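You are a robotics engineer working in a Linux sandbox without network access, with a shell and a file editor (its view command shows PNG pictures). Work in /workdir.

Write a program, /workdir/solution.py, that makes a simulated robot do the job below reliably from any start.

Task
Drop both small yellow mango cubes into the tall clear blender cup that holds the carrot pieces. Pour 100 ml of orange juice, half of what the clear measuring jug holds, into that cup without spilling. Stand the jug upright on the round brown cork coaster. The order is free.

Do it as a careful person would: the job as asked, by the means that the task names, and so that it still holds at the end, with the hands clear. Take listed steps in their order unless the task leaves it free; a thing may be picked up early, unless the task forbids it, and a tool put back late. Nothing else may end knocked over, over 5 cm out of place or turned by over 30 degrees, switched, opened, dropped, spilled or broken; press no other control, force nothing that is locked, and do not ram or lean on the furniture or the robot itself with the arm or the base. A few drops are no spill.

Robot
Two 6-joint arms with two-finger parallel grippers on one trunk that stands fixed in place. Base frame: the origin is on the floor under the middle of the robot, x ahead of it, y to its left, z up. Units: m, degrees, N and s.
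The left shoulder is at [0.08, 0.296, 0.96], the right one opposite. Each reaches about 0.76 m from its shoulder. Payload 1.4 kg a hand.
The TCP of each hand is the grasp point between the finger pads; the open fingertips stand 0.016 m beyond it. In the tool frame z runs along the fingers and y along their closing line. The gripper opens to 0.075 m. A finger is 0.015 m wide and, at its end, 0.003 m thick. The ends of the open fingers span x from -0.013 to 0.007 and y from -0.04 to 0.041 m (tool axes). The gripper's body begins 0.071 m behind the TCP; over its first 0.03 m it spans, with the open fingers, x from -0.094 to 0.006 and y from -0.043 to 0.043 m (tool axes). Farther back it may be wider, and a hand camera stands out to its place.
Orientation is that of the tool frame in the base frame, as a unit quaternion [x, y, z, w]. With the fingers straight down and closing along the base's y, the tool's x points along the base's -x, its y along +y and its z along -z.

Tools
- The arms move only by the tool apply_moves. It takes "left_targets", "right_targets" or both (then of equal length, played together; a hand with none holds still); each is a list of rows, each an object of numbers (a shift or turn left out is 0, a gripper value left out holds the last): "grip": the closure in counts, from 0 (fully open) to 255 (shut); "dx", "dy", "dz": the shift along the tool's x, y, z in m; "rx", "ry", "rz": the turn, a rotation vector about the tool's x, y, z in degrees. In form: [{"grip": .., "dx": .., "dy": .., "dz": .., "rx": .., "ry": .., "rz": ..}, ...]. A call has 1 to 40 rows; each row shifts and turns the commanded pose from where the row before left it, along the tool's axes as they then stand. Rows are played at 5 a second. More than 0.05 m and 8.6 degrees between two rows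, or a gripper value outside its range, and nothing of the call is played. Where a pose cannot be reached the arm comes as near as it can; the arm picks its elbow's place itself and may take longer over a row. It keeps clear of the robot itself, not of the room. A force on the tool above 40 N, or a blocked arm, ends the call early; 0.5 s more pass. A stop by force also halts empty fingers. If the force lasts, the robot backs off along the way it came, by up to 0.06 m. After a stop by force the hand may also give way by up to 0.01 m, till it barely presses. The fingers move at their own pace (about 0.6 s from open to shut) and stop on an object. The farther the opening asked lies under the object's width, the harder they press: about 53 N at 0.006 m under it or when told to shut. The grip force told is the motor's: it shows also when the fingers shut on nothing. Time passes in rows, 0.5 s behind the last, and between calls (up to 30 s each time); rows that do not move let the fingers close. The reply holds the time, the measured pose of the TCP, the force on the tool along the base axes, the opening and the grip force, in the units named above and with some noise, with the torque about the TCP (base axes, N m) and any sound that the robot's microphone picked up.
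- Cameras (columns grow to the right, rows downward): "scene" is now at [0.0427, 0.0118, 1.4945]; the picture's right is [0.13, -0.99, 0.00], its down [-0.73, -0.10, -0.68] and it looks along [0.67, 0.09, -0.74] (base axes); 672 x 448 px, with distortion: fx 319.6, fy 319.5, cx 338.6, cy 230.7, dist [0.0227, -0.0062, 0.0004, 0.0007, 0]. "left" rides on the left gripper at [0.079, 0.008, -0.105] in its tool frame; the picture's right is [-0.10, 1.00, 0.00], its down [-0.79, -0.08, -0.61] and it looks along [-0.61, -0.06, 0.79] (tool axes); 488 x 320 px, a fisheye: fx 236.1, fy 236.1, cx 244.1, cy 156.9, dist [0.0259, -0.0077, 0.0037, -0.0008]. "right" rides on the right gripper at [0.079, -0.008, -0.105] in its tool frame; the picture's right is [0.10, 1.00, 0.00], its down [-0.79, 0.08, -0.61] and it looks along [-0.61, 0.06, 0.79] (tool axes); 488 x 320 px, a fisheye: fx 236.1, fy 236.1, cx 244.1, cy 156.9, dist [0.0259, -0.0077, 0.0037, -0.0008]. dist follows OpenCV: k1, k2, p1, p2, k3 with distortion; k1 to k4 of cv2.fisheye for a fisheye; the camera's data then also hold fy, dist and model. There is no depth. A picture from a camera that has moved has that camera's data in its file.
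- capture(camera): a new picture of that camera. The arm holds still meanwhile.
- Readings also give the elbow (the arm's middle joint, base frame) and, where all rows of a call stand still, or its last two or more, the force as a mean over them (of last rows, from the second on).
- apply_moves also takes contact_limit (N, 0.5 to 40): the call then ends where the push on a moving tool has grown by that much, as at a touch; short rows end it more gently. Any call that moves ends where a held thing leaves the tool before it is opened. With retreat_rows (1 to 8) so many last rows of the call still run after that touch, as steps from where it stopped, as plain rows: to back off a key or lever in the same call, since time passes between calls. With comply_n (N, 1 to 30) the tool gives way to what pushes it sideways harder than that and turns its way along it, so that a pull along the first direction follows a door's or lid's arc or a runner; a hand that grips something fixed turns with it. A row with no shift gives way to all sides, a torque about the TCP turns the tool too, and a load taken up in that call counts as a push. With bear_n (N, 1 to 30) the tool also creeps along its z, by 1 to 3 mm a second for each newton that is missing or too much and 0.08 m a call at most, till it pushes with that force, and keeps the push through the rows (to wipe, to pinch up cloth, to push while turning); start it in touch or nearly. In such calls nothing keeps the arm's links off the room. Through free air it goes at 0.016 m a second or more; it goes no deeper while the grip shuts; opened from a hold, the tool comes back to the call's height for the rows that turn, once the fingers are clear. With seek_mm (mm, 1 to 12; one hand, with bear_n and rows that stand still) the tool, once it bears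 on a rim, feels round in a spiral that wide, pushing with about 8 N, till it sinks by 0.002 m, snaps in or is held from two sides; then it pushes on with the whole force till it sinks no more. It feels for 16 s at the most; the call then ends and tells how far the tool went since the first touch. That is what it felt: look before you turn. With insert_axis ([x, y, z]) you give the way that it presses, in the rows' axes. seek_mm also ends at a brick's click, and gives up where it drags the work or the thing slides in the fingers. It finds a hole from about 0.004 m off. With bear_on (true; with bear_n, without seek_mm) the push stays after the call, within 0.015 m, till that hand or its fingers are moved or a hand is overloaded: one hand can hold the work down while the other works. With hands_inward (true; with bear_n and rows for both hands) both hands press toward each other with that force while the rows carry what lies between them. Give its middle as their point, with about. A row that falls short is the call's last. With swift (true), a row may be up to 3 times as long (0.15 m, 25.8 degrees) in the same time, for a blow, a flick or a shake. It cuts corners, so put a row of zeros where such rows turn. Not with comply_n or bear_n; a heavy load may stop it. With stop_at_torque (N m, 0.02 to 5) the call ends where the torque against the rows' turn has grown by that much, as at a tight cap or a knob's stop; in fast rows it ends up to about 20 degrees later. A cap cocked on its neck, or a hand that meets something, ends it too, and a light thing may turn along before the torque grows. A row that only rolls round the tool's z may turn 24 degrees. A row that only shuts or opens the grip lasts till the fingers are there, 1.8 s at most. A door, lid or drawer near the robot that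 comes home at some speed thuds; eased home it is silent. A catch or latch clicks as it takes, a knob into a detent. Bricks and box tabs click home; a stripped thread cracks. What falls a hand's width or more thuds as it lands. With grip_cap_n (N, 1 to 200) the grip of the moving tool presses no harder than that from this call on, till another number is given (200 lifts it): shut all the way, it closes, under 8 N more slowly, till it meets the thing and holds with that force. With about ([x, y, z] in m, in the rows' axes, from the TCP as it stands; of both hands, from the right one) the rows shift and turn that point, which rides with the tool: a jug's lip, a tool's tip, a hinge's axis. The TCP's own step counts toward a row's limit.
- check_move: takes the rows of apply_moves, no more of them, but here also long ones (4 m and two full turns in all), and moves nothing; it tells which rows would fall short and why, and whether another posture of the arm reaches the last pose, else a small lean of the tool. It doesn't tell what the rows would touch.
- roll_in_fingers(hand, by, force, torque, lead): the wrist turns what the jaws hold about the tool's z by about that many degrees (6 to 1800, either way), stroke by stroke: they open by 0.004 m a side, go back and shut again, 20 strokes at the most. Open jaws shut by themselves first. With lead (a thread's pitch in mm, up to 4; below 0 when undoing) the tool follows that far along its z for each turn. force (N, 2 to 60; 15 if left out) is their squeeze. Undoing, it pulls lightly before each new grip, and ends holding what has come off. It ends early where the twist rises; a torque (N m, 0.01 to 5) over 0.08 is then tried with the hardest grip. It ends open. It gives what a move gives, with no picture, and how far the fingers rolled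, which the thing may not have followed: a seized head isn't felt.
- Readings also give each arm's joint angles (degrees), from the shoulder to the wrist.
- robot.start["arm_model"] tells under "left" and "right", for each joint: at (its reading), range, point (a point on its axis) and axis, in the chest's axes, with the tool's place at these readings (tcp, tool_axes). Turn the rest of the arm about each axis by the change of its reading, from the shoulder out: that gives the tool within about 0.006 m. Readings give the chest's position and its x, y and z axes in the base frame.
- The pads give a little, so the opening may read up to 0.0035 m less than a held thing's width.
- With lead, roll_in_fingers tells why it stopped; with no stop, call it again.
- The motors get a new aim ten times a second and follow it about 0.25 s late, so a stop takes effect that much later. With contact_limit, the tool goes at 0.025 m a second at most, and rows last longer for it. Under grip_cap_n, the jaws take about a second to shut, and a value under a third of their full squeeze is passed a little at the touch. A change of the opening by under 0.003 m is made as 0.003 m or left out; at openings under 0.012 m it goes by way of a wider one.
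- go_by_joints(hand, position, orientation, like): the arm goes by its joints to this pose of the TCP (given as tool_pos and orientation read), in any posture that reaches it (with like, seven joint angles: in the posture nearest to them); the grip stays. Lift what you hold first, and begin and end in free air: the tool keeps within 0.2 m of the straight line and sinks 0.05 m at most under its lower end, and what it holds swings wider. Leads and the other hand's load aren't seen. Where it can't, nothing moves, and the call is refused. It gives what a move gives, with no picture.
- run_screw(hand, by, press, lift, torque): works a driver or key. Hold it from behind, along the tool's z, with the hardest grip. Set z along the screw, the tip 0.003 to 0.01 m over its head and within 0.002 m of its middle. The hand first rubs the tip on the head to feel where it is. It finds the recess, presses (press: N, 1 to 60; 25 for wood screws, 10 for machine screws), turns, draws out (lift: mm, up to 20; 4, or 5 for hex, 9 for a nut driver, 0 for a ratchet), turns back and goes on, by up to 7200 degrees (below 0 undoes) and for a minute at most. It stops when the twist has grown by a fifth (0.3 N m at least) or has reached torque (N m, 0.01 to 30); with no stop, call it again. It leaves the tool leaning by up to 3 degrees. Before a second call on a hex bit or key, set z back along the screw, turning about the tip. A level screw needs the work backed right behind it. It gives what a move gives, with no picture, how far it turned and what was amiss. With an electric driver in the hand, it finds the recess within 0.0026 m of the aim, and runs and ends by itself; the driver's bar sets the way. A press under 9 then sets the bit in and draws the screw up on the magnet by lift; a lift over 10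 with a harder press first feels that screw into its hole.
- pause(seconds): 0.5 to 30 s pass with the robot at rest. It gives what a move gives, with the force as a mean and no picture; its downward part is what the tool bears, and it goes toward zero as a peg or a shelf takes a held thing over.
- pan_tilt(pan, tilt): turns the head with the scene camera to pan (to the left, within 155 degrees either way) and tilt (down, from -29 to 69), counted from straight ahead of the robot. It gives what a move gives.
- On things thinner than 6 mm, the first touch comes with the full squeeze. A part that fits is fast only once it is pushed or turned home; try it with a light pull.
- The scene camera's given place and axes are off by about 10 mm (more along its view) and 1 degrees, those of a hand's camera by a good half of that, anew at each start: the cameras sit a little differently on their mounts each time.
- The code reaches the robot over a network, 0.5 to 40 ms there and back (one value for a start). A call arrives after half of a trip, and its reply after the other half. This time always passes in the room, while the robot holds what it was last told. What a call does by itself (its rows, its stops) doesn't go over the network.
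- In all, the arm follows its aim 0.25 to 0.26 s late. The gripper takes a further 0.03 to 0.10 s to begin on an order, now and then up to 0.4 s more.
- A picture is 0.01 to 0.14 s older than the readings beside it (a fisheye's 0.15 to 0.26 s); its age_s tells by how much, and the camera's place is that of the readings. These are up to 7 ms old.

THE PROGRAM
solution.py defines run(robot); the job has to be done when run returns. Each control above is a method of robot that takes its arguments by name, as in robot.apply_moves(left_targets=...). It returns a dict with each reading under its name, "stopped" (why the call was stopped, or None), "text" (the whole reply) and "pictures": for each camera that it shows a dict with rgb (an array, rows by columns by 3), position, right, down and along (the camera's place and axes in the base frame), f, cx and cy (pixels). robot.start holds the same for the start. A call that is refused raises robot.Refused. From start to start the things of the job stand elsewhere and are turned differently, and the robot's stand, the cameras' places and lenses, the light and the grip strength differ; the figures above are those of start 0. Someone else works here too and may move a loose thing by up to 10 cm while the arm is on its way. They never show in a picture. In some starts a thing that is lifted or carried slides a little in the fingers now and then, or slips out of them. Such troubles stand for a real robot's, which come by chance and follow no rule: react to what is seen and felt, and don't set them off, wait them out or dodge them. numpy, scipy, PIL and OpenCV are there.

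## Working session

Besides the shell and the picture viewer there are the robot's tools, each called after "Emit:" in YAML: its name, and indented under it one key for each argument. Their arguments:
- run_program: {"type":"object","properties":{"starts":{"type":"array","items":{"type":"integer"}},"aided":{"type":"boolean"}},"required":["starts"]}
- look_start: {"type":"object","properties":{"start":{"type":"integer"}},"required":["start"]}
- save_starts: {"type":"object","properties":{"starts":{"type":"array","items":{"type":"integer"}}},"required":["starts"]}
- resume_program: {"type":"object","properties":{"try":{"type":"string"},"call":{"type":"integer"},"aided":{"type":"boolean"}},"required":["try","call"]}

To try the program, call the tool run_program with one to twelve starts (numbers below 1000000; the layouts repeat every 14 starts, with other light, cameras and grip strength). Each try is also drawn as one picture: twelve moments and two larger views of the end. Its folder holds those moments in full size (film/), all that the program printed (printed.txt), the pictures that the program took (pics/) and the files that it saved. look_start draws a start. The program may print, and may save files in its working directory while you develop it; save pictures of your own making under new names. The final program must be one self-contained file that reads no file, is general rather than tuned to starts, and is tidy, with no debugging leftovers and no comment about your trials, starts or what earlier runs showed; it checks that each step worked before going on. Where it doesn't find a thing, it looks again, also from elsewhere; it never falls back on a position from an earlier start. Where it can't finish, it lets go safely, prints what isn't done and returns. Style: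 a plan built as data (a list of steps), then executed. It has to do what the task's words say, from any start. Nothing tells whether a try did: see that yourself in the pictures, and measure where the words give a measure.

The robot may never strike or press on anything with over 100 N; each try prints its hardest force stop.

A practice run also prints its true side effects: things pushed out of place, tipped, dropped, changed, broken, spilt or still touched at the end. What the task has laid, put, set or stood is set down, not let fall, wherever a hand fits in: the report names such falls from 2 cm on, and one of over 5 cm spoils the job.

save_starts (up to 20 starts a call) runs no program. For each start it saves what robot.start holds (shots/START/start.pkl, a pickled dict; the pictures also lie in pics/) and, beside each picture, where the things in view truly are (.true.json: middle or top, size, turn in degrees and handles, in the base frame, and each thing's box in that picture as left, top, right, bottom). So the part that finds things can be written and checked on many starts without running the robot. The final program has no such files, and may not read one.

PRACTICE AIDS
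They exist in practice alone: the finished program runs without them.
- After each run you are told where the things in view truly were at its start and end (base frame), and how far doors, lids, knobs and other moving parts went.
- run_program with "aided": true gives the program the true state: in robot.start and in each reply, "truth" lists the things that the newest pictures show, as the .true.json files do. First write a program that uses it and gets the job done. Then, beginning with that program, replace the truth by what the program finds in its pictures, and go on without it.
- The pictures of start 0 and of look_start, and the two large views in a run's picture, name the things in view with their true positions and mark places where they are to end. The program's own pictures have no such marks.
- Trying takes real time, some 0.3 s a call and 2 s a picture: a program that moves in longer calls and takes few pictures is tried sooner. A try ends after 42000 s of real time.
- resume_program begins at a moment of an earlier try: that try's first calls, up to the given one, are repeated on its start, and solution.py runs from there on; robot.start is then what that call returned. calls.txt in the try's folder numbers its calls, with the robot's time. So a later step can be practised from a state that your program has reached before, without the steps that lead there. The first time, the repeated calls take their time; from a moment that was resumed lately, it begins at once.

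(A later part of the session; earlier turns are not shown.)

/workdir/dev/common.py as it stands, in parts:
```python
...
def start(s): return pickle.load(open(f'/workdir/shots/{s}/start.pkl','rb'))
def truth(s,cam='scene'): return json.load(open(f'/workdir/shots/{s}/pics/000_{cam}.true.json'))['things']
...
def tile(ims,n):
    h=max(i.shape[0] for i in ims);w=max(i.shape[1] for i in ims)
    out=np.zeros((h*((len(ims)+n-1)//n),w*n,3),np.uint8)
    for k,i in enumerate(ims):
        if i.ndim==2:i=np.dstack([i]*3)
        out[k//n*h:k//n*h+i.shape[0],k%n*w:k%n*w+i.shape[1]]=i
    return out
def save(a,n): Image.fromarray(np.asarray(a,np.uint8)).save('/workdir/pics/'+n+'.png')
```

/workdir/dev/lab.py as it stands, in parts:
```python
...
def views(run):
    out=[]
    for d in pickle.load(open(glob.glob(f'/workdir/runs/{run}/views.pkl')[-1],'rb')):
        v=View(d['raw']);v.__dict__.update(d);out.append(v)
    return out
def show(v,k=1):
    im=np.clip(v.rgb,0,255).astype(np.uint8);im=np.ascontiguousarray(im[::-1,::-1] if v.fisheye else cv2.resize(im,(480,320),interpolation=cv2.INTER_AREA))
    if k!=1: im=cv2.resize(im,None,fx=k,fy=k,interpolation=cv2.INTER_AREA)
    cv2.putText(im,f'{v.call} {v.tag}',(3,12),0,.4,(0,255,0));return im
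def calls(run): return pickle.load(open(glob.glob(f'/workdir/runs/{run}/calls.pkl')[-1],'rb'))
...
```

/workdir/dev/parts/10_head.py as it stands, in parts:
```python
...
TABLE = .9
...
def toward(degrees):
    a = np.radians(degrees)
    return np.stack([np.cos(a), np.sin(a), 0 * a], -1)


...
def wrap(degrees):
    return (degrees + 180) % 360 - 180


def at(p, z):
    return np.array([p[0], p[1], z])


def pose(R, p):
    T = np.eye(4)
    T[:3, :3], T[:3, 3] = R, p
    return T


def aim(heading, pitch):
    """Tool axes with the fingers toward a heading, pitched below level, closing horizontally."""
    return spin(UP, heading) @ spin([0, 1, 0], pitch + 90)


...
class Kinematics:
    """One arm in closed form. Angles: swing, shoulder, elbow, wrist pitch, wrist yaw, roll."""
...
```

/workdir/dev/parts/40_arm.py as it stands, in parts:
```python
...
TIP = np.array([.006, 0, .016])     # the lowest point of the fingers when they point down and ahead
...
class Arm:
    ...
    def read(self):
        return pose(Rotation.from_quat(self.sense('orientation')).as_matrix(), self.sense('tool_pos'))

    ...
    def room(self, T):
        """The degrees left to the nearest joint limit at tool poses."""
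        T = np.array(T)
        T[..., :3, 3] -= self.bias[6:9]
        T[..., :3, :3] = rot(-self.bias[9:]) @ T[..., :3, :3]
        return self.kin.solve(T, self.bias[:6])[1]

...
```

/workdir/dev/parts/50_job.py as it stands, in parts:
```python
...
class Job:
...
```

```bash
cd /workdir; head -40 runs/011_start13/out.txt | cut -c1-200; ls runs/011_start13 runs/011_start13/pics | head -60; sed -n 30,50p runs/011_start13/calls.txt | cut -c1-200; for r in runs/*/out.txt; do grep -H "grip [a-z]* 0 3 " $r | cut -c1-110; done
```

```text
#13 survey  cup [578.7   3.1] juice [554.8 215.9  33.6] coaster [ 517.5 -196.3] cubes [ 730.2 -288.7] [ 667.3 -256.7]
#13 cube_grasp right heading 0 pitch 36 tip z 926.8
#16 place  right 237 [ 2.9 -2.5  7.2  0.1  0.  -0.5]
#16 fit_block  [ 732.2 -290.   931. ] yaw 170 tilt 0 miss 0.43 TRUE [ 734. -292.  932.] 176.0 0
#16 cube_grasp right heading -10 pitch 36 tip z 925.8
#20 fit_block  [ 732.2 -290.1  931.1] yaw 170 tilt 0 miss 0.51 TRUE [ 734. -292.  932.] 176.0 0
#22 grip right 0 3 -> 0.0203 17.1 [ 3.7  0.3 -0.9 -0.1 -1.  -0.2]
#26 cup_is_unmoved  True [578.5   3.1] [0.4 1.6] 0.20 [-0.2 -0. ] 0.66
#33 survey  cup [578.8   3.2] juice [554.8 215.9  33.7] coaster [ 517.5 -196.3] cubes [ 667.3 -256.8]
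#33 cube_grasp right heading 5 pitch 48 tip z 926.8
#36 fit_block  [ 670.8 -258.7  931. ] yaw 95 tilt 0 miss 0.58 TRUE [ 673. -261.  933.] 97.0 0
#36 cube_grasp right heading 5 pitch 48 tip z 925.8
#40 fit_block  [ 670.7 -258.6  931.3] yaw 95 tilt 0 miss 0.64 TRUE [ 673. -261.  933.] 97.0 0
#42 grip right 0 3 -> 0.0226 2.0 [ 2.3  0.5  1.3  0.1 -0.6  0.1]
  #44 stopped in row 11 (right hand): the held thing left the tool; the commanded pose is now the measured one ['heard: thud']
#44 TROUBLE stopped in row 11 (right hand): the held thing left the tool; the commanded pose is now the measured one
#46 survey  cup [578.8   3.2] juice [554.8 216.   33.6] coaster [ 517.5 -196.3] cubes [557.4 -44.4]
#46 TROUBLE a mango cube lies out of reach
#47 survey  cup [579.1   3.3] juice [554.8 215.9  33.7] coaster [ 517.5 -196.3] cubes [557.4 -44.4]
#47 TROUBLE a mango cube lies out of reach
#48 survey  cup [579.1   3.3] juice [554.8 215.9  33.6] coaster [ 517.5 -196.3] cubes [557.5 -44.5]
#48 TROUBLE a mango cube lies out of reach
#49 survey  cup [579.1   3.2] juice [554.7 215.9  33.6] coaster [ 517.5 -196.3] cubes
#51 TROUBLE a mango cube lies out of reach
#52 survey  cup [578.8   3.2] juice [554.8 215.9  33.6] coaster [ 517.5 -196.3] cubes
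#58 cube_grasp right heading 65 pitch 52 tip z 926.8
#61 fit_block  [574.1 -45.1 908.7] yaw 85 tilt 112 miss 0.97 TRUE [573. -47. 910.] 93.0 94
#61 TROUBLE a mango cube lies out of reach
#63 survey  cup [578.9   3.3] juice [554.7 215.9  33.7] coaster [ 517.5 -196.2] cubes
#68 cube_grasp right heading 5 pitch 36 tip z 926.8
#70 fit_block  [ 718.  -213.9  934.6] yaw 100 tilt 96 miss 1.52 TRUE [573. -47. 910.] 93.0 94
#70 cube_grasp right heading 10 pitch 36 tip z 929.9
#74 place  right False 
#74 fit_block  [ 718. -216.  940.] yaw 145 tilt 0 miss 1.75 TRUE [573. -47. 910.] 93.0 94
#74 TROUBLE the mango cube is not where it seemed to be
#77 survey  cup [579.2   3.3] juice [554.7 215.9  33.7] coaster [ 517.5 -196.3] cubes
#82 cube_grasp right heading 5 pitch 38 tip z 926.8
#84 fit_block  [ 713.  -213.3  937.5] yaw 45 tilt 112 miss 1.09 TRUE [573. -47. 910.] 93.0 94
#84 cube_grasp right heading 35 pitch 34 tip z 934.5
#88 place  right False 
runs/011_start13:
calls.pkl
calls.txt
film
film.png
out.txt
pics
printed.txt
solution.py
views.pkl

runs/011_start13/pics:
000_left.json
000_left.png
000_right.json
000_right.png
000_scene.json
000_scene.png
001_left.json
001_left.png
003_left.json
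003_left.png
005_left.json
005_left.png
006_right.json
006_right.png
009_right.json
009_right.png
011_right.json
011_right.png
014_scene.json
014_scene.png
015_scene.json
015_scene.png
019_right.json
019_right.png
023_right.json
023_right.png
030_right.json
030_right.png
031_scene.json
031_scene.png
040_scene.json
040_scene.png
044_right.json
044_right.png
048_right.json
048_right.png
057_scene.json
057_scene.png
058_scene.json
058_scene.png
059_scene.json
059_scene.png
060_scene.json
060_scene.png
061_scene.json
061_scene.png
062_left.json
062_left.png
30 42.1 s apply_moves
31 43.5 s apply_moves
32 48.5 s apply_moves
33 48.5 s capture
34 50.3 s apply_moves
35 54.3 s apply_moves
36 54.3 s capture
37 56.1 s apply_moves
38 57.7 s apply_moves
39 58.8 s apply_moves
40 58.8 s capture
41 60.7 s apply_moves
42 63.9 s apply_moves
43 65.8 s apply_moves
44 69.9 s apply_moves
45 74.5 s apply_moves
46 74.6 s capture
47 75.4 s capture
48 76.2 s capture
49 77.1 s capture
50 77.9 s capture
runs/006_start0/out.txt:#33 grip right 0 3 -> 0.0205 6.3 [-0.7 -0.2 -2.3 -0.1  0.2  0.2]
runs/006_start13/out.txt:#28 grip right 0 3 -> 0.0211 6.7 [-0.4  0.5  0.5  0.2 -0.  -0. ]
runs/006_start13/out.txt:#62 grip right 0 3 -> 0 13.5 [-6.9 -6.5 -0.6 -0.5  1.6 -1. ]
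runs/006_start13/out.txt:#81 grip right 0 3 -> 0 28.8 [ 0.5 -0.7 -2.2  0.3  0.2  0.2]
runs/006_start13/out.txt:#100 grip right 0 3 -> 0.0211 11.6 [ 0.6 -1.2  0.3  0.   0.  -0.5]
runs/006_start3/out.txt:#30 grip right 0 3 -> 0.0198 3.6 [-1.9  0.8  5.6  0.2  0.1  0.2]
runs/006_start7/out.txt:#30 grip left 0 3 -> 0.0212 6.4 [-2.3  1.5  0.1  0.   0.3 -0. ]
runs/007_start1/out.txt:#25 grip right 0 3 -> 0.021 5.8 [ 0.3  0.1 -1.9 -0.4  0.  -0. ]
runs/007_start1/out.txt:#41 grip right 0 3 -> 0.0193 2.6 [ 0.3 -0.9 -1.3 -0.2 -0.3 -0.2]
runs/007_start1/out.txt:#55 grip right 0 3 -> 0.0227 1.9 [ 0.7 -0.  -4.  -0.1  0.2 -0. ]
runs/007_start1/out.txt:#85 grip right 0 3 -> 0.016 1.3 [-0.6 -0.4  4.2 -0.2 -0.5 -0.1]
runs/007_start1/out.txt:#99 grip right 0 3 -> 0.0176 6.9 [ 1.  -0.9 -0.5 -0.4 -0.2 -0.1]
runs/007_start1/out.txt:#112 grip right 0 3 -> 0.0196 5.6 [ 0.5 -0.5 -0.2 -0.1 -0.3  0.2]
runs/007_start1/out.txt:#127 grip right 0 3 -> 0.0193 3.7 [ 0.3  0.4  3.7  0.1 -0.3  0.1]
runs/007_start1/out.txt:#141 grip right 0 3 -> 0.0199 3.3 [-0.2  0.1  5.7  0.1 -0.5 -0.1]
runs/007_start1/out.txt:#155 grip right 0 3 -> 0 6.3 [ 0.6  0.2  0.3 -0.3  0.   0.1]
runs/007_start1/out.txt:#169 grip right 0 3 -> 0.0193 4.9 [-0.1  0.1  0.2  0.4  0.   0.1]
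runs/007_start1/out.txt:#181 grip right 0 3 -> 0.0196 2.0 [-0.3 -0.   0.8  0.  -0.  -0.1]
runs/007_start11/out.txt:#25 grip right 0 3 -> 0.0205 3.5 [-1.  -1.   0.8 -0.3  0.1 -0. ]
runs/007_start11/out.txt:#39 grip right 0 3 -> 0.0201 21.8 [-0.8  1.7 -0.  -0.1  0.1 -0. ]
runs/007_start11/out.txt:#55 grip right 0 3 -> 0.0205 2.9 [ 0.7 -0.8 -2.1  0.2 -0.1 -0. ]
runs/007_start11/out.txt:#71 grip right 0 3 -> 0.0177 2.5 [-0.2 -0.6  3.6 -0.1 -0.1 -0. ]
runs/007_start11/out.txt:#88 grip right 0 3 -> 0.0195 3.4 [-1.6 -0.1 -1.3 -0.1  0.4  0. ]
runs/007_start11/out.txt:#103 grip right 0 3 -> 0.0198 2.2 [-0.5  0.9 -2.2  0.3  0.1  0.4]
runs/007_start11/out.txt:#116 grip right 0 3 -> 0.0198 6.5 [ 1.1  0.1 -1.7 -0.1 -0.2 -0.4]
runs/007_start11/out.txt:#130 grip right 0 3 -> 0.0177 21.8 [-0.5  0.9  2.3  0.3 -0.1  0.3]
runs/007_start11/out.txt:#146 grip right 0 3 -> 0.0164 5.9 [-1.2 -2.   2.2 -0.5  0.1 -0.5]
runs/007_start11/out.txt:#160 grip right 0 3 -> 0.0167 7.3 [ 0.7  0.5 -3.6  0.   0.2  0.1]
runs/007_start11/out.txt:#173 grip right 0 3 -> 0.0192 1.9 [ 0.1  0.4  0.7  0.1 -0.1  0.2]
runs/007_start11/out.txt:#187 grip right 0 3 -> 0.0205 3.6 [-0.5  0.3 -2.1  0.2  0.  -0.1]
runs/007_start9/out.txt:#25 grip right 0 3 -> 0.0137 3.5 [ 2.4 -0.7  7.7 -0.7 -1.1  0.1]
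runs/007_start9/out.txt:#44 grip right 0 3 -> 0.0218 4.2 [-4.6 -2.5 -5.  -0.1 -0.2  0.1]
runs/007_start9/out.txt:#64 grip right 0 3 -> 0 18.9 [-6.1  1.6 -7.3 -0.1 -0.1  0. ]
runs/007_start9/out.txt:#80 grip right 0 3 -> 0.0208 1.7 [-1.1 -1.7 -6.3 -0.2 -1.1 -0.1]
runs/007_start9/out.txt:#94 grip right 0 3 -> 0.021 4.5 [-2.3  0.  -2.1 -0.3  0.4 -0.2]
runs/007_start9/out.txt:#111 grip right 0 3 -> 0.0199 3.3 [-1.6 -0.6  1.8  0.   0.  -0. ]
runs/007_start9/out.txt:#126 grip right 0 3 -> 0.0199 5.6 [ 2.  -0.3 -4.5 -0.3  0.1  0.1]
runs/007_start9/out.txt:#144 grip right 0 3 -> 0.0193 2.9 [-1.7  2.1  2.7  0.6 -0.3 -0.1]
runs/007_start9/out.txt:#160 grip right 0 3 -> 0 18.4 [-0.6  0.1 -3.8 -0.4  0.4 -0. ]
runs/007_start9/out.txt:#180 grip right 0 3 -> 0 9.3 [-3.6 -3.3 -5.7 -1.1  1.4 -0.6]
runs/007_start9/out.txt:#194 grip right 0 3 -> 0 21.1 [ 1.   1.  -6.5 -0.1  0.   0.1]
runs/011_start11/out.txt:#22 grip right 0 3 -> 0.0201 7.0 [ 3.  -0.  -2.7 -0.3 -0.1  0. ]
runs/011_start11/out.txt:#44 grip right 0 3 -> 0.0186 7.6 [ 0.3  0.8  4.8  0.  -1.  -0.1]
runs/011_start12/out.txt:#30 grip right 0 3 -> 0.0167 5.4 [-0.1  1.   2.1  0.3 -0.5  0.4]
runs/011_start12/out.txt:#59 grip right 0 3 -> 0.0209 6.2 [ 2.  -0.9  3.1  0.  -0.6 -0.2]
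runs/011_start13/out.txt:#22 grip right 0 3 -> 0.0203 17.1 [ 3.7  0.3 -0.9 -0.1 -1.  -0.2]
runs/011_start13/out.txt:#42 grip right 0 3 -> 0.0226 2.0 [ 2.3  0.5  1.3  0.1 -0.6  0.1]
runs/011_start17/out.txt:#24 grip right 0 3 -> 0.019 5.9 [-0.5 -0.1 -0.5  0.2  0.2  0.1]
runs/011_start17/out.txt:#45 grip right 0 3 -> 0.021 5.1 [ 0.3 -0.4  0.7  0.5 -0.   0.1]
runs/011_start21/out.txt:#24 grip left 0 3 -> 0.0202 7.0 [-0.2  0.8 -0.2 -0.1  0.1 -0. ]
runs/011_start21/out.txt:#46 grip right 0 3 -> 0.0205 7.5 [-0.5 -0.7 -2.2 -0.1  0.2 -0.3]
runs/011_start5/out.txt:#25 grip right 0 3 -> 0.0208 4.2 [-4.5 -0.2  2.5 -0.1  1.1 -0.4]
runs/011_start5/out.txt:#48 grip right 0 3 -> 0.0221 2.7 [-0.  -1.8 -1.5 -0.5 -0.  -0.5]
```

```bash
cd /workdir/dev; cat > /tmp/a.py <<'E'
exec(open('lab.py').read())
V=views('011_start13')
sel=[v for v in V if 28<=v.call<=62]
print([(v.call,v.tag) for v in sel])
save(tile([show(v) for v in sel[:9]],3))
E
python /tmp/a.py
```

```text
Traceback (most recent call last):
  File "/tmp/a.py", line 1, in <module>
    exec(open('lab.py').read())
    ~~~~^^^^^^^^^^^^^^^^^^^^^^^
  File "<string>", line 3, in <module>
ModuleNotFoundError: No module named 'common'
```

```bash
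cd /workdir/dev; PYTHONPATH=. python /tmp/a.py; cat > /tmp/b.py <<'E'
exec(open('lab.py').read())
for c in calls('011_start13')[40:46]:
    print(c['n'],c['name'],c['clock'],c['right_opening'],c['right_finger_force'],c['right_tool_pos'],len(c['kw'].get('right_targets',[])),c['stopped'])
E
PYTHONPATH=. python /tmp/b.py
```

```text
Traceback (most recent call last):
  File "/tmp/a.py", line 1, in <module>
    exec(open('lab.py').read())
    ~~~~^^^^^^^^^^^^^^^^^^^^^^^
  File "<string>", line 2, in <module>
  File "/workdir/dev/parts/10_head.py", line 12, in <module>
    import cv2
ModuleNotFoundError: No module named 'cv2'
Traceback (most recent call last):
  File "/tmp/b.py", line 1, in <module>
    exec(open('lab.py').read())
    ~~~~^^^^^^^^^^^^^^^^^^^^^^^
  File "<string>", line 2, in <module>
  File "/workdir/dev/parts/10_head.py", line 12, in <module>
    import cv2
ModuleNotFoundError: No module named 'cv2'
```

View /workdir/pics/z.png

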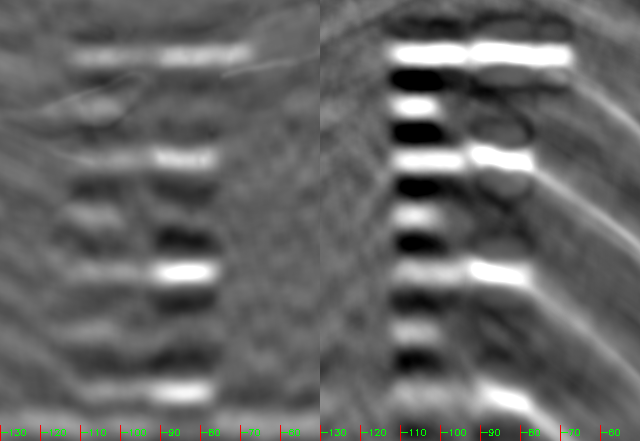

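```bash
cd /workdir/dev; python - < /tmp/a.py; python - < /tmp/b.py
```

```text
[(33, 'survey'), (36, 'cube'), (40, 'cube'), (46, 'survey'), (47, 'survey'), (48, 'survey'), (49, 'survey'), (50, ''), (51, ''), (52, 'survey'), (53, ''), (54, ''), (56, ''), (58, ''), (61, 'cube')]
41 apply_moves 60.7 0.0554 0.0 [0.6675, -0.2633, 0.9353] 5 None
42 apply_moves 63.9 0.0226 2.0 [0.6692, -0.2625, 0.9352] 2 None
43 apply_moves 65.8 0.0226 2.3 [0.6528, -0.2635, 0.9618] 7 None
44 apply_moves 69.9 0.0 43.7 [0.5881, -0.073, 1.127] 14 stopped in row 11 (right hand): the held thing left the tool; the commanded pose is now the measured one
45 apply_moves 74.5 0.0 43.5 [0.2513, -0.4748, 1.1079] 20 NoneTraceback (most recent call last):
  File "<stdin>", line 5, in <module>
TypeError: save() missing 1 required positional argument: 'n'
Traceback (most recent call last):
  File "<stdin>", line 3, in <module>
KeyError: 'clock'
```

View /workdir/pics/z.png

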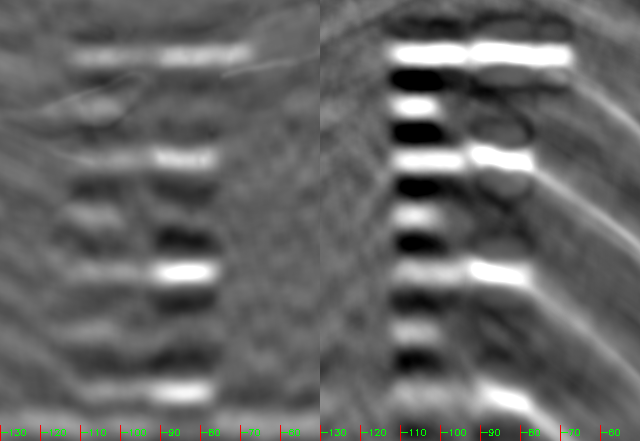

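```bash
cd /workdir/dev; cat common.py vis.py; sed -i "s/save(tile(\[show(v) for v in sel\[:9\]\],3))/save(tile([show(v) for v in sel[:4]+sel[-2:]],3),'z')/" /tmp/a.py; python - < /tmp/a.py; ls -la /workdir/pics/z*
```

```text
import json,pickle,numpy as np,cv2
from PIL import Image
def start(s): return pickle.load(open(f'/workdir/shots/{s}/start.pkl','rb'))
def truth(s,cam='scene'): return json.load(open(f'/workdir/shots/{s}/pics/000_{cam}.true.json'))['things']
def thing(t,n): return [o for o in t if o['name']==n]
def project(p,X):
    X=np.atleast_2d(np.asarray(X,float))-np.array(p['position'])
    x,y,z=X@np.array(p['right']),X@np.array(p['down']),X@np.array(p['along'])
    d=p['dist']
    if p['model']=='fisheye':
        r=np.hypot(x,y);th=np.arctan2(r,z);t2=th*th
        td=th*(1+t2*(d[0]+t2*(d[1]+t2*(d[2]+t2*d[3]))))
        s=td/np.maximum(r,1e-9);u,v=x*s,y*s
    else:
        x=x/z;y=y/z;r2=x*x+y*y;k=1+r2*(d[0]+r2*(d[1]+r2*d[4]))
        u=x*k+2*d[2]*x*y+d[3]*(r2+2*x*x);v=y*k+d[2]*(r2+2*y*y)+2*d[3]*x*y
    return np.stack([p['f']*u+p['cx'],p['fy']*v+p['cy']],-1)
def tile(ims,n):
    h=max(i.shape[0] for i in ims);w=max(i.shape[1] for i in ims)
    out=np.zeros((h*((len(ims)+n-1)//n),w*n,3),np.uint8)
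    for k,i in enumerate(ims):
        if i.ndim==2:i=np.dstack([i]*3)
        out[k//n*h:k//n*h+i.shape[0],k%n*w:k%n*w+i.shape[1]]=i
    return out
def save(a,n): Image.fromarray(np.asarray(a,np.uint8)).save('/workdir/pics/'+n+'.png')
from base import *
from scipy.optimize import least_squares
from scipy import ndimage as ndi
TABLE = .9

def blur(a, s): return cv2.GaussianBlur(a, (0, 0), s)
def nudge(T, v): return pose(rot(v[3:]) @ T[:3, :3], T[:3, 3] + v[:3])
def gap(A, B): return np.r_[A[:3, 3] - B[:3, 3], rotvec(A[:3, :3] @ B[:3, :3].T)]
def put(T, X): return np.asarray(X) @ T[:3, :3].T + T[:3, 3]
inv = np.linalg.inv

class View:
    def __init__(s, pic):
        s.rgb = np.asarray(pic['rgb'], np.float32)
        s.fisheye = pic['model'] == 'fisheye'
        s.f = np.array([pic['f'], pic['fy']]); s.c = np.array([pic['cx'], pic['cy']]); s.dist = np.array(pic['dist'], float)
        s.told = pose(Rot.from_matrix(np.array([pic['right'], pic['down'], pic['along']]).T).as_matrix(), pic['position'])
        s.T = s.told.copy()
        s.grey = s.rgb.mean(2)
        soft = blur(s.rgb, 1.5)
        chroma = (soft.max(2) - soft.min(2)) / (soft.max(2) + 20)
        dark = cv2.morphologyEx((soft.max(2) < 72).astype(np.uint8), cv2.MORPH_OPEN, np.ones((9, 9), np.uint8))
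        s.stone = cv2.erode(((chroma < .27) & (dark == 0)).astype(np.float32), np.ones((5, 5), np.uint8))
    def pixels(s, X, T=None):
        T = s.T if T is None else T
        x, y, z = np.moveaxis((np.asarray(X) - T[:3, 3]) @ T[:3, :3], -1, 0); d = s.dist
        if s.fisheye:
            r = np.hypot(x, y) + 1e-9; a = np.minimum(np.arctan2(r, z), 1.5); b = a * a
            k = a * (1 + b * (d[0] + b * (d[1] + b * (d[2] + b * d[3])))) / r
            return np.stack([x * k, y * k], -1) * s.f + s.c
        z = np.maximum(z, .5 * np.hypot(x, y) + 1e-9); x, y = x / z, y / z; b = x * x + y * y
        k = 1 + b * (d[0] + b * (d[1] + b * d[4])) + 2 * (d[2] * y + d[3] * x)
        return np.stack([x * k + d[3] * b, y * k + d[2] * b], -1) * s.f + s.c
    def rays(s, uv):
        K = np.array([[s.f[0], 0, s.c[0]], [0, s.f[1], s.c[1]], [0, 0, 1]])
        n = (cv2.fisheye if s.fisheye else cv2).undistortPoints(np.asarray(uv, float).reshape(-1, 1, 2), K, s.dist).reshape(-1, 2)
        d = np.c_[n, np.ones(len(n))]
        return d / np.linalg.norm(d, axis=1)[:, None]
    def onto(s, uv, z=TABLE): return hit(s.T, s.rays(uv), z)

def hit(T, rays, z=TABLE):
    d = rays @ T[:3, :3].T
    return T[:3, 3] + d * ((z - T[2, 3]) / np.minimum(d[:, 2], -1e-3))[:, None]

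def sample(img, uv):
    m = np.asarray(uv, np.float32)
    out = cv2.remap(img, m.reshape(-1, m.shape[-2], 2), None, cv2.INTER_LINEAR)
    return out.reshape(m.shape[:-1] + img.shape[2:])

CELL = .002
GRID = np.stack(np.broadcast_arrays(np.arange(.26, 1.1, CELL)[:, None], np.arange(-.8, .9, CELL), TABLE), -1).astype(np.float32)

def grain(v):
    uv = v.pixels(GRID)
    d = GRID - v.T[:3, 3]
    ok = (sample(v.stone, uv) > .9) & ((d * d).sum(-1) / -d[..., 2] / v.f[0] < .009)
    w = ok.astype(np.float32)
    g = sample(v.grey, uv) * w
    g = (blur(g, 1.1) / (blur(w, 1.1) + 1e-4) - blur(g, 4) / (blur(w, 4) + 1e-4)) * w
    return g / np.sqrt(blur(g * g, 8) + 4), w

def ties(a, ga, b, gb, reach, half=12, least=.5):
    """rays of two views that meet the same speckles"""
    (A, wa), (B, wb) = ga, gb
    full = cv2.blur(wa * wb, (2 * half + 1,) * 2) > .8
    B = np.pad(B, reach + half); A = np.pad(A, half); P, Q = [], []
    cells = np.argwhere(full[::6, ::6]) * 6
    for i, j in cells[::len(cells) // 500 + 1]:
        m = cv2.matchTemplate(B[i:i + 2 * (half + reach) + 1, j:j + 2 * (half + reach) + 1], A[i:i + 2 * half + 1, j:j + 2 * half + 1], cv2.TM_CCORR)
        _, top, _, (x, y) = cv2.minMaxLoc(m)
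        norm = np.linalg.norm(A[i:i + 2 * half + 1, j:j + 2 * half + 1]) * np.linalg.norm(B[i + y:i + y + 2 * half + 1, j + x:j + x + 2 * half + 1])
        if top > least * norm and 0 < x < 2 * reach and 0 < y < 2 * reach:
            dy = (m[y + 1, x] - m[y - 1, x]) / (2 * (2 * top - m[y + 1, x] - m[y - 1, x]) + 1e-9)
            dx = (m[y, x + 1] - m[y, x - 1]) / (2 * (2 * top - m[y, x + 1] - m[y, x - 1]) + 1e-9)
            P.append(GRID[i, j]); Q.append(GRID[i, j] + CELL * np.array([y + dy - reach, x + dx - reach, 0]))
    return np.array(P).reshape(-1, 3), np.array(Q).reshape(-1, 3)

def locate(v, ref, gref, spread=(.015, .07), verbose=False):
    T0 = v.T.copy(); w = 1 / np.repeat(spread, 3); best = None
    side = np.cross(UP, T0[:3, 2]); side /= np.linalg.norm(side)
    for dz, dp in [(0, 0), (0, .05), (0, -.05), (-.012, 0), (.012, 0), (-.012, .05), (.012, -.05), (0, .1), (0, -.1)]:
        v.T = nudge(T0, np.r_[0, 0, dz, side * dp])
        for reach in (20, 8, 3, 3):
            P, Q = ties(v, grain(v), ref, gref, reach, least=.45 if reach > 3 else .55)
            if len(P) < 12: break
            if reach > 3:
                keep = cv2.findHomography(P[:, :2], Q[:, :2], cv2.RANSAC, .003)[1].ravel() > 0
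                P, Q = P[keep], Q[keep]
                if len(P) < 12: break
            rays = v.rays(v.pixels(P))
            def res(x):
                T = nudge(T0, x); d = (Q - T[:3, 3]) @ T[:3, :3]; L = np.linalg.norm(d, axis=1)[:, None]
                return np.r_[((d - rays * L) / (.0004 + .001 * L)).ravel(), x * w * 2]
            fit = least_squares(res, gap(v.T, T0), loss='cauchy', f_scale=2, x_scale=1 / w)
            v.T = nudge(T0, fit.x)
            good = np.linalg.norm(fit.fun[:-6].reshape(-1, 3), axis=1) < 2.5
            if verbose: print('   ', dz, dp, reach, len(P), good.sum(), np.round(fit.x * [1e3, 1e3, 1e3, 57.3, 57.3, 57.3], 1), np.median(np.abs(fit.fun)).round(2))
        else:
            if good.sum() > 40 and good.mean() > .6: return rays[good], ref.rays(ref.pixels(Q[good]))
    v.T = T0

def level(ref, found):
    """tilt of the scene camera from views of the same flat top"""
    def res(x):
        S = nudge(ref.told, x[:6]); out = [x[:6] / np.repeat([.008, .012], 3)]
        for (v, (ra, rb)), y in zip(found, x[6:].reshape(-1, 6)):
            T = nudge(v.told, y); d = (hit(S, rb) - T[:3, 3]) @ T[:3, :3]; L = np.linalg.norm(d, axis=1)[:, None]
            out += [((d / L - ra) / (.0004 / v.range + .001)).ravel(), y / np.repeat([.01, .05], 3)]
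        return np.concatenate(out)
    for v, (ra, rb) in found: v.range = np.linalg.norm(hit(ref.T, rb) - v.T[:3, 3], axis=1)[:, None]
    x = least_squares(res, np.concatenate([gap(v.T, v.told) for v in [ref] + [v for v, _ in found]])).x
    for v, y in zip([ref] + [v for v, _ in found], x.reshape(-1, 6)): v.T = nudge(v.told, y)

def ring(r, z, n=48):
    a = np.arange(n) * 2 * np.pi / n
    return np.stack([r * np.cos(a), r * np.sin(a), z + 0 * a], -1)

def outline(uv, n):
    hull = cv2.convexHull(uv.astype(np.float32))[:, 0].astype(float)
    edge = np.roll(hull, -1, 0) - hull; L = np.linalg.norm(edge, axis=1); run = np.r_[0, np.cumsum(L)]
    at = (np.arange(n) + .5) * run[-1] / n; i = np.searchsorted(run, at) - 1
    t = edge[i] / L[i, None]
    return hull[i] + t * (at - run[i])[:, None], np.c_[t[:, 1], -t[:, 0]]

def edges(img, uv, reach, least, n=80):
    p, nrm = outline(uv, n); t = np.c_[-nrm[:, 1], nrm[:, 0]]
    d = np.arange(-reach - 1, reach + 1.01, .5)
    prof = np.mean([sample(img, (p + k * t)[:, None] + nrm[:, None] * d[:, None]) for k in (-1, 0, 1)], 0)
    fall = -ndi.gaussian_filter1d(prof, 2, axis=1, order=1, mode='nearest') * 2
    k = fall[:, 2:-2].argmax(1) + 2; i = np.arange(n)
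    a, b, c = fall[i, k - 1], fall[i, k], fall[i, k + 1]
    e = p + nrm * (d[k] + .25 * (c - a) / np.maximum(2 * b - a - c, 1e-6))[:, None]
    ok = (b > least) & (b >= a) & (b >= c) & (e > 3).all(1) & (e < np.array(img.shape[::-1]) - 4).all(1)
    return e[ok], nrm[ok]

def fit_outline(pairs, shape, x, spread, reaches=(8, 4, 2.5), least=4):
    x0 = np.array(x, float); x = x0.copy(); spread = np.array(spread, float)
    for reach in reaches:
        seen = [edges(img, v.pixels(shape(x)), reach, least) for v, img in pairs]
        def res(x):
            X = shape(x)
            return np.concatenate([(v.pixels(X) @ n.T).max(0) - (e * n).sum(1) for (v, _), (e, n) in zip(pairs, seen)] + [.3 * (x - x0) / spread])
        f = least_squares(res, x, loss='cauchy', f_scale=reach / 5, x_scale=spread); x = f.x
    return x, (np.abs(f.fun[:-len(x)]) < 1).sum() / 80 / len(pairs), np.median(np.abs(f.fun))

def zoom(v, X, size=700, pad=8, dots=(), flip=None):
    uv = v.pixels(X); lo = uv.min(0) - pad; hi = uv.max(0) + pad; k = size / (hi - lo).max()
    sg = -1 if (v.fisheye if flip is None else flip) else 1
    o = lo if sg > 0 else hi
    M = np.array([[sg * k, 0, -sg * k * o[0]], [0, sg * k, -sg * k * o[1]]])
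    im = np.clip(cv2.warpAffine(v.rgb, M, tuple(((hi - lo) * k).astype(int)), flags=cv2.INTER_CUBIC), 0, 255).astype(np.uint8)
    for D, col in zip(dots, [(0, 255, 0), (0, 0, 255), (255, 0, 255), (0, 255, 255)] * 3):
        for p in v.pixels(D): cv2.circle(im, tuple(np.round(M @ [*p, 1]).astype(int)), 1, col, -1)
    return im

def dirv(a): return np.array([np.cos(np.radians(a)), np.sin(np.radians(a)), 0])
def spin(axis, deg): return rot(np.asarray(axis, float) * np.radians(deg))

def find_mount(views, told, opening):
    """camera in the tool frame, from the outline of the open fingers"""
    P, N = [], []
    for sg in (1, -1):
        y = sg * opening / 2
        P += [np.linspace([.0065, y + sg * .0075, -.005], [.0065, y + sg * .0225, -.047], 20), np.linspace([-.001, y, .0095], [-.028, y, -.0185], 20)]
        N += [[[0, sg, 0]] * 20, [[0, -sg, 0]] * 20]
    P, N = np.concatenate(P), np.concatenate(N); v = views[0]
    light = np.mean([np.log(np.clip(w.rgb.max(2), 30, 130)) for w in views], 0)
    shift = np.zeros(3)
    for step, n, far in ((.002, 9, 2), (.001, 3, 2), (.0003, 4, 2)):
        tries = shift + (np.mgrid[-n:n + 1, -n:n + 1, -n:n + 1].reshape(3, -1).T * [step, step, far * step]) @ told[:3, :3].T
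        img = blur(light, max(.6, step * 1000)); d = N * max(step, .0006)
        score = (sample(img, v.pixels(P + d - tries[:, None], told)) - sample(img, v.pixels(P - d - tries[:, None], told))).mean(1)
        shift = tries[score.argmax()]
    return pose(told[:3, :3], told[:3, 3] + shift), score.max(), P

def jug_r(z): return .0474 + .074 * z
def jug_grasp(az, side, pitch, depth=.018):
    """side +1: jug to the right of the hand"""
    z = .145 - depth
    return pose(spin(dirv(az + 90), 4.2) @ aim(az - 90 * side, pitch), dirv(az) * (jug_r(z) + .001) + z * UP)
LIP = np.array([-.068, 0, .145])
def jug_pouring(cup, way, tilt, high=.02, back=.015):
    R = spin(dirv(way + 90), tilt) @ spin(UP, way + 180)
    away = back + np.interp(tilt, [0, 30, 55], [.055, .03, 0])
    lip = np.r_[cup[:2], 1.09 + high + np.interp(tilt, [0, 40, 65], [.02, .025, 0])] - dirv(way) * away
    return pose(R, lip - R @ LIP)
[(33, 'survey'), (36, 'cube'), (40, 'cube'), (46, 'survey'), (47, 'survey'), (48, 'survey'), (49, 'survey'), (50, ''), (51, ''), (52, 'survey'), (53, ''), (54, ''), (56, ''), (58, ''), (61, 'cube')]
-rw-r--r-- 1 agent agent 1566684 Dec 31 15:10 /workdir/pics/z.png
```

View /workdir/pics/z.png

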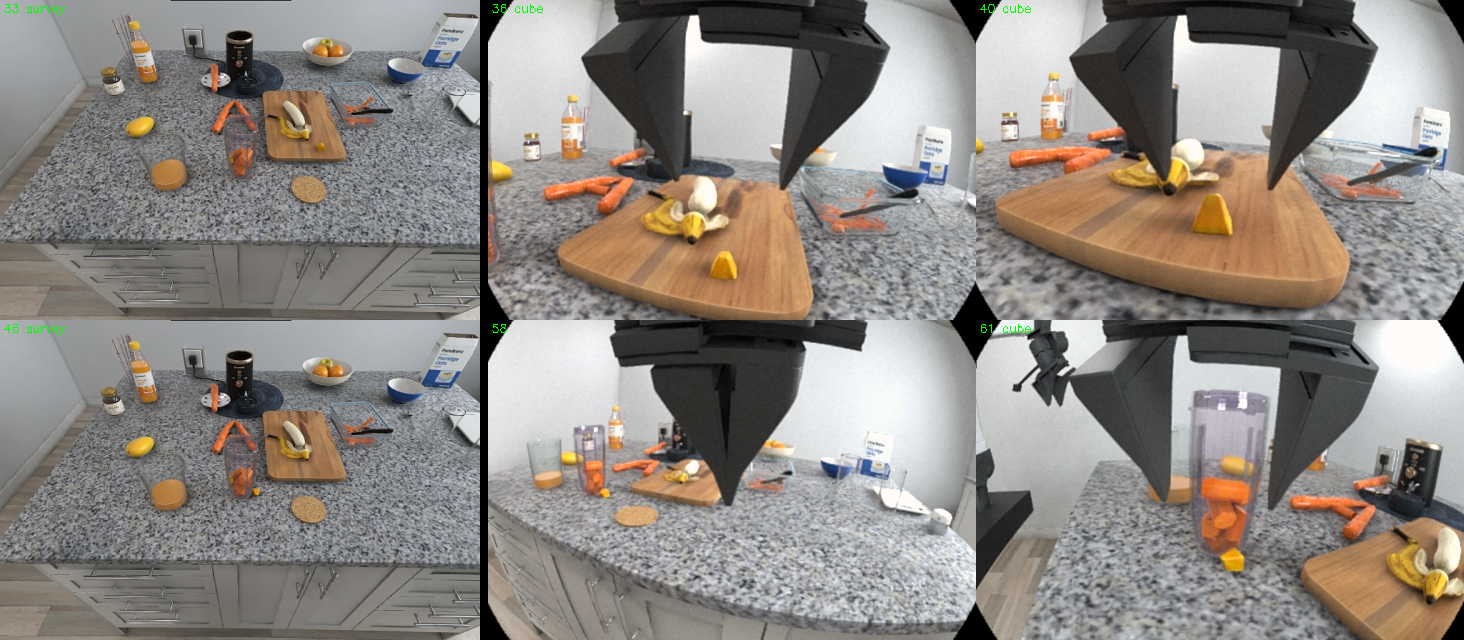

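```bash
cd /workdir/dev; ls; ls ../shots | tr '\n' ' '; python - <<'E'
exec(open('lab.py').read())
for s in range(14):
    t=truth(s)
    g=lambda n:[np.round(np.array(o.get('centre') or o.get('top'))[:2]*1e3).astype(int).tolist() for o in t if n in o['name']]
    print(s,'cubes',g('mango p'),'cup',g('blender cup'),'jug',g('measuring'),'coaster',g('coaster'),'board',g('board'))
print([o['name'] for o in t])
k=Kinematics(start(0),'right');print(np.degrees(k.low),np.degrees(k.high))
E
```

```text
base.py
beside.py
common.py
cupcal.py
e1.py
e2.py
e3.py
e4.py
e5.py
ed.py
gf.py
hooks.py
inspect.pkl
kin.py
lab.py
nocubes.py
p1.py
p2.py
p3.py
p4.py
p5.py
parts
shape.py
short.sh
slide.py
t.py
t0.py
t1.py
t10.py
t11.py
t2.py
t3.py
t4.py
t5.py
t6.py
t7.py
t8.py
t9.py
v2.pkl
vis.py
0 1 10 11 12 13 14 15 16 17 18 19 2 3 4 5 6 7 8 9 0 cubes [[627, -159], [593, -296]] cup [[530, -1]] jug [[436, 229]] coaster [[411, -34]] board []
1 cubes [[606, -175], [655, -339]] cup [[530, -51]] jug [[523, 139]] coaster [[412, -193]] board []
2 cubes [[603, -109], [652, -312]] cup [[530, -1]] jug [[511, 273]] coaster [[355, -218]] board []
3 cubes [[603, -217], [614, -340]] cup [[530, -51]] jug [[428, 115]] coaster [[500, -231]] board []
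4 cubes [[615, -49], [685, -208]] cup [[530, 99]] jug [[587, 267]] coaster [[453, -196]] board []
5 cubes [[641, -88], [643, -229]] cup [[580, 49]] jug [[522, 270]] coaster [[476, -132]] board [[404, -319]]
6 cubes [[612, -49], [684, -195]] cup [[530, 99]] jug [[542, 299]] coaster [[416, 85]] board []
7 cubes [[623, 80], [665, -81]] cup [[530, 199]] jug [[574, 391]] coaster [[406, 144]] board []
8 cubes [[651, -158], [670, -295]] cup [[580, -51]] jug [[591, 287]] coaster [[441, -302]] board [[404, -419], [404, -121]]
9 cubes [[623, -106], [630, -307]] cup [[530, -1]] jug [[554, 173]] coaster [[407, -174]] board []
10 cubes [[609, -257], [648, -314]] cup [[530, -1]] jug [[463, 274]] coaster [[460, -232]] board []
11 cubes [[594, -187], [657, -282]] cup [[530, -1]] jug [[418, 196]] coaster [[499, -257]] board []
12 cubes [[644, -175], [717, -244]] cup [[580, 49]] jug [[618, 231]] coaster [[428, 21]] board [[404, -319]]
13 cubes [[673, -261], [734, -292]] cup [[580, -1]] jug [[562, 225]] coaster [[521, -199]] board [[404, -369]]
['mango piece', 'blender cup', 'mango piece', 'measuring jug', 'coaster', 'top island utensil unit drawer', 'second island utensil unit drawer', 'right island crockery cupboard door', 'carrot piece', 'carrot piece', 'carrot piece', 'carrot piece', 'carrot piece', 'carrot piece', 'carrot piece']
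[-148.  -88.    2.  -88.  -88. -118.] [173. 118. 175.  88.  88. 118.]
```

```bash
cd /workdir/dev; python - <<'E'
exec(open('lab.py').read())
class R: start=start(0)
j=Job(R)
for cup in ([.53,0],[.53,.2],[.58,-.05]):
  print('cup',cup)
  for b in range(-180,30,15):
    p=at(cup,TABLE+.005)+.046*toward(b);out=[]
    for arm in j.arms:
        H=np.arange(-180,180,5);ok=[]
        for pitch in (40,46):
            T=np.array([pose(aim(h,pitch),p-aim(h,pitch)@TIP) for h in H])
            T2=T.copy();T2[:,2,3]+=.045
            g=H[(arm.room(T)>3)&(arm.room(T2)>3)];ok.append((int(g.min()),int(g.max())) if len(g) else None)
        out.append((arm.side,ok))
    print('  bearing',b,'need',wrap(b+180),out)
E
```

```text
cup [0.53, 0]
  bearing -180 need 0 [('left', [(-105, 35), (-100, 30)]), ('right', [(-35, 105), (-30, 100)])]
  bearing -165 need 15 [('left', [(-100, 30), (-100, 25)]), ('right', [(-35, 105), (-35, 100)])]
  bearing -150 need 30 [('left', [(-100, 25), (-95, 20)]), ('right', [(-35, 100), (-35, 100)])]
  bearing -135 need 45 [('left', [(-95, 25), (-90, 20)]), ('right', [(-40, 100), (-35, 100)])]
  bearing -120 need 60 [('left', [(-95, 20), (-90, 15)]), ('right', [(-40, 100), (-35, 95)])]
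  bearing -105 need 75 [('left', [(-90, 15), (-85, 10)]), ('right', [(-40, 95), (-35, 95)])]
  bearing -90 need 90 [('left', [(-85, 15), (-75, 5)]), ('right', [(-35, 95), (-30, 90)])]
  bearing -75 need 105 [('left', [(-80, 10), (-70, 0)]), ('right', [(-35, 90), (-30, 85)])]
  bearing -60 need 120 [('left', [(-80, 10), (-70, 0)]), ('right', [(-30, 85), (-25, 80)])]
  bearing -45 need 135 [('left', [(-75, 10), (-65, -5)]), ('right', [(-25, 80), (-20, 75)])]
  bearing -30 need 150 [('left', [(-75, 10), (-60, 0)]), ('right', [(-20, 80), (-15, 70)])]
  bearing -15 need 165 [('left', [(-75, 10), (-65, 0)]), ('right', [(-20, 75), (-10, 65)])]
  bearing 0 need -180 [('left', [(-75, 15), (-65, 5)]), ('right', [(-15, 75), (-5, 65)])]
  bearing 15 need -165 [('left', [(-75, 20), (-65, 10)]), ('right', [(-10, 75), (0, 65)])]
cup [0.53, 0.2]
  bearing -180 need 0 [('left', [(-90, 65), (-90, 65)]), ('right', [(40, 55), None])]
  bearing -165 need 15 [('left', [(-90, 65), (-95, 65)]), ('right', [(30, 65), None])]
  bearing -150 need 30 [('left', [(-95, 60), (-95, 60)]), ('right', [(25, 70), None])]
  bearing -135 need 45 [('left', [(-95, 60), (-95, 60)]), ('right', [(25, 70), None])]
  bearing -120 need 60 [('left', [(-90, 60), (-90, 60)]), ('right', [(25, 70), None])]
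  bearing -105 need 75 [('left', [(-90, 55), (-90, 55)]), ('right', [(25, 65), None])]
  bearing -90 need 90 [('left', [(-90, 55), (-90, 55)]), ('right', [(35, 55), None])]
  bearing -75 need 105 [('left', [(-85, 55), (-85, 55)]), ('right', [None, None])]
  bearing -60 need 120 [('left', [(-85, 55), (-85, 50)]), ('right', [None, None])]
  bearing -45 need 135 [('left', [(-85, 55), (-80, 50)]), ('right', [None, None])]
  bearing -30 need 150 [('left', [(-80, 55), (-75, 50)]), ('right', [None, None])]
  bearing -15 need 165 [('left', [(-80, 55), (-75, 50)]), ('right', [None, None])]
  bearing 0 need -180 [('left', [(-75, 55), (-75, 50)]), ('right', [None, None])]
  bearing 15 need -165 [('left', [(-75, 60), (-75, 55)]), ('right', [None, None])]
cup [0.58, -0.05]
  bearing -180 need 0 [('left', [(-85, 10), (-75, 0)]), ('right', [(-35, 90), (-30, 90)])]
  bearing -165 need 15 [('left', [(-80, 5), (-70, -5)]), ('right', [(-40, 90), (-35, 90)])]
  bearing -150 need 30 [('left', [(-80, 0), (-65, -10)]), ('right', [(-40, 90), (-35, 85)])]
  bearing -135 need 45 [('left', [(-75, -5), (-55, -20)]), ('right', [(-40, 90), (-35, 85)])]
  bearing -120 need 60 [('left', [(-65, -10), None]), ('right', [(-40, 85), (-35, 80)])]
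  bearing -105 need 75 [('left', [(-60, -15), None]), ('right', [(-40, 80), (-35, 80)])]
  bearing -90 need 90 [('left', [(-50, -25), None]), ('right', [(-35, 80), (-30, 75)])]
  bearing -75 need 105 [('left', [None, None]), ('right', [(-35, 75), (-25, 70)])]
  bearing -60 need 120 [('left', [None, None]), ('right', [(-30, 70), (-20, 65)])]
  bearing -45 need 135 [('left', [None, None]), ('right', [(-25, 65), (-15, 55)])]
  bearing -30 need 150 [('left', [None, None]), ('right', [(-20, 65), (-10, 50)])]
  bearing -15 need 165 [('left', [None, None]), ('right', [(-15, 60), (0, 45)])]
  bearing 0 need -180 [('left', [None, None]), ('right', [(-10, 60), (5, 40)])]
  bearing 15 need -165 [('left', [(-30, -30), None]), ('right', [(-10, 60), (10, 40)])]
```

```bash
cd /workdir/dev; cat t11.py beside.py; git -C /workdir status 2>&1 | head -1; mkdir -p /workdir/dev/old && cp -r parts old/parts_011
```

```text
from lab import *
import os
from multiprocessing import Pool
cv2.setNumThreads(1)
TRUE={'009_start1':91,'009_start4':98,'009_start6':130,'009_start9':87,'010_start9':98,'010_start3':95,'010_start7':110,'010_start8':100}
runs=[os.path.basename(d) for d in sorted(glob.glob('/workdir/runs/0*_start*')) if '008'<=os.path.basename(d)<'012' and d[-10:]!='010_start5']
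fe=find_edges
def measure(view,jug,ml,sp,rs,n,reaches,chan):
    middle = put(jug, .05 * UP)
    def moved(x):
        R = rot(x[4:]); return pose(R @ jug[:3, :3], middle + x[1:4] + R @ (jug[:3, 3] - middle))
    def shape(x):
        J=moved(x); return put(J, juice_points(x[0], J[2, :3]))
    r,g,b=np.moveaxis(blur(view.rgb,.6),2,0)
    im=[(r-b)/150,np.minimum(r-b,70)/150][chan]
    globals()['find_edges']=lambda *a: fe(*a,n=n)
    x, seen = fit_outline([(view, im)], shape, [juice_level(ml, jug[2, :3])] + [0] * 6, np.repeat([.02, sp, rs], [1, 3, 3]), reaches)
    return juice_ml(x[0], moved(x)[2, :3])
R=(14,7,3,2.5)
VAR=eval(sys.argv[1])
def job(run):
    vs=[v for v in views(run) if v.tag=='wedge']
    t=np.array([tilt_of(v.jug) for v in vs]);top=t.argmax()
    full=[v for v in vs[:3] if tilt_of(v.jug)<63.7 and v.call<=vs[2].call]; end=vs[top:][:8]
    return [([measure(v,v.jug,205,*p) for v in full],[measure(v,v.jug,vs[-1].ml+8,*p) for v in end]) for p in VAR],[tilt_of(v.jug) for v in full],[tilt_of(v.jug) for v in end]
if __name__=='__main__':
    with Pool(4) as p: res=p.map(job,runs)
    for k,var in enumerate(VAR):
        sd=[np.sqrt(np.mean([np.var(r[0][k][i],ddof=1) for r in res if len(r[0][k][i])>1])) for i in (0,1)]
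        F=np.array([np.mean(r[0][k][0]) for r in res]);E=np.array([np.mean(r[0][k][1]) for r in res])
        err=[200*(1-e/f)-TRUE[run] for run,f,e in zip(runs,F,E) if run in TRUE]; err2=[f-e-TRUE[run] for run,f,e in zip(runs,F,E) if run in TRUE]; err3=[200-e-TRUE[run] for run,f,e in zip(runs,F,E) if run in TRUE]
        print(var,'sd %.1f %.1f'%tuple(sd),'full %.0f±%.1f'%(F.mean(),F.std()),'ratio',np.array(err),'%.1f'%np.std(err),'diff %.1f'%np.std(err2),'abs %.1f'%np.std(err3))
    if len(sys.argv)>2:
        for run,r in zip(runs,res): print(run,TRUE.get(run),*['%.0f@%.0f'%x for x in zip(r[0][0][0],r[1])],'|',*['%.0f@%.0f'%x for x in zip(r[0][0][1],r[2])])
_tj = tipped_jug
def tipped_jug(cup, way, tilt):
    return shifted(_tj(cup, way, tilt), -np.interp(tilt, [0, 30, 50], [.02, .05, .095]) * toward(way))
del PLAN[2:]
bash: line 193: git: command not found
```

```bash
cd /workdir/dev; time python t11.py "[(.005,.004,80,R,0)]" v
```

```text
(0.005, 0.004, 80, (14, 7, 3, 2.5), 0) sd 3.6 6.1 full 203±6.9 ratio [ 8.2  7.5  3.4  8.6  3.8  7.8  5.4 -0.9] 3.0 diff 4.7 abs 3.1
008_start0 None 195@57 | 106@74 98@66
008_start10 None 205@56 | 104@71 116@64 107@69 108@70 105@70 108@70 101@71 111@66
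008_start2 None 206@55 | 97@73 105@66
009_start1 91 214@51 212@55 206@63 | 98@72 108@62 113@65
009_start4 98 198@53 192@57 | 80@73 97@63 99@66
009_start6 130 201@52 191@61 | 68@76 64@67 64@71
009_start9 87 209@52 205@56 201@63 | 104@72 108@63 109@66
010_start3 95 203@52 202@58 199@63 | 102@72 102@63 101@66
010_start7 110 208@54 204@57 | 93@74 77@65 84@68
010_start8 100 203@53 202@58 198@64 | 100@72 88@64 97@67
010_start9 98 203@53 198@57 203@64 | 89@74 101@63 110@66 99@69 114@69 101@70 102@70 113@71
011_start11 None 205@53 207@57 204@62 | 94@71 107@64 107@66
011_start12 None 198@54 192@58 195@64 | 94@72 94@66 92@67
011_start13 None 209@54 208@57 207@62 | 94@72 91@72 105@64 111@66
011_start17 None 203@54 204@57 202@63 | 94@73 108@65 109@66 103@69 103@69 104@69 102@70 104@70
011_start21 None 193@54 199@59 203@63 | 93@72 90@64 91@67
011_start5 None 225@51 225@56 220@62 | 114@73 123@62 127@65 129@67 128@67 124@68 128@68 128@68
real	0m25.599s
user	0m47.032s
sys	0m2.340s
```

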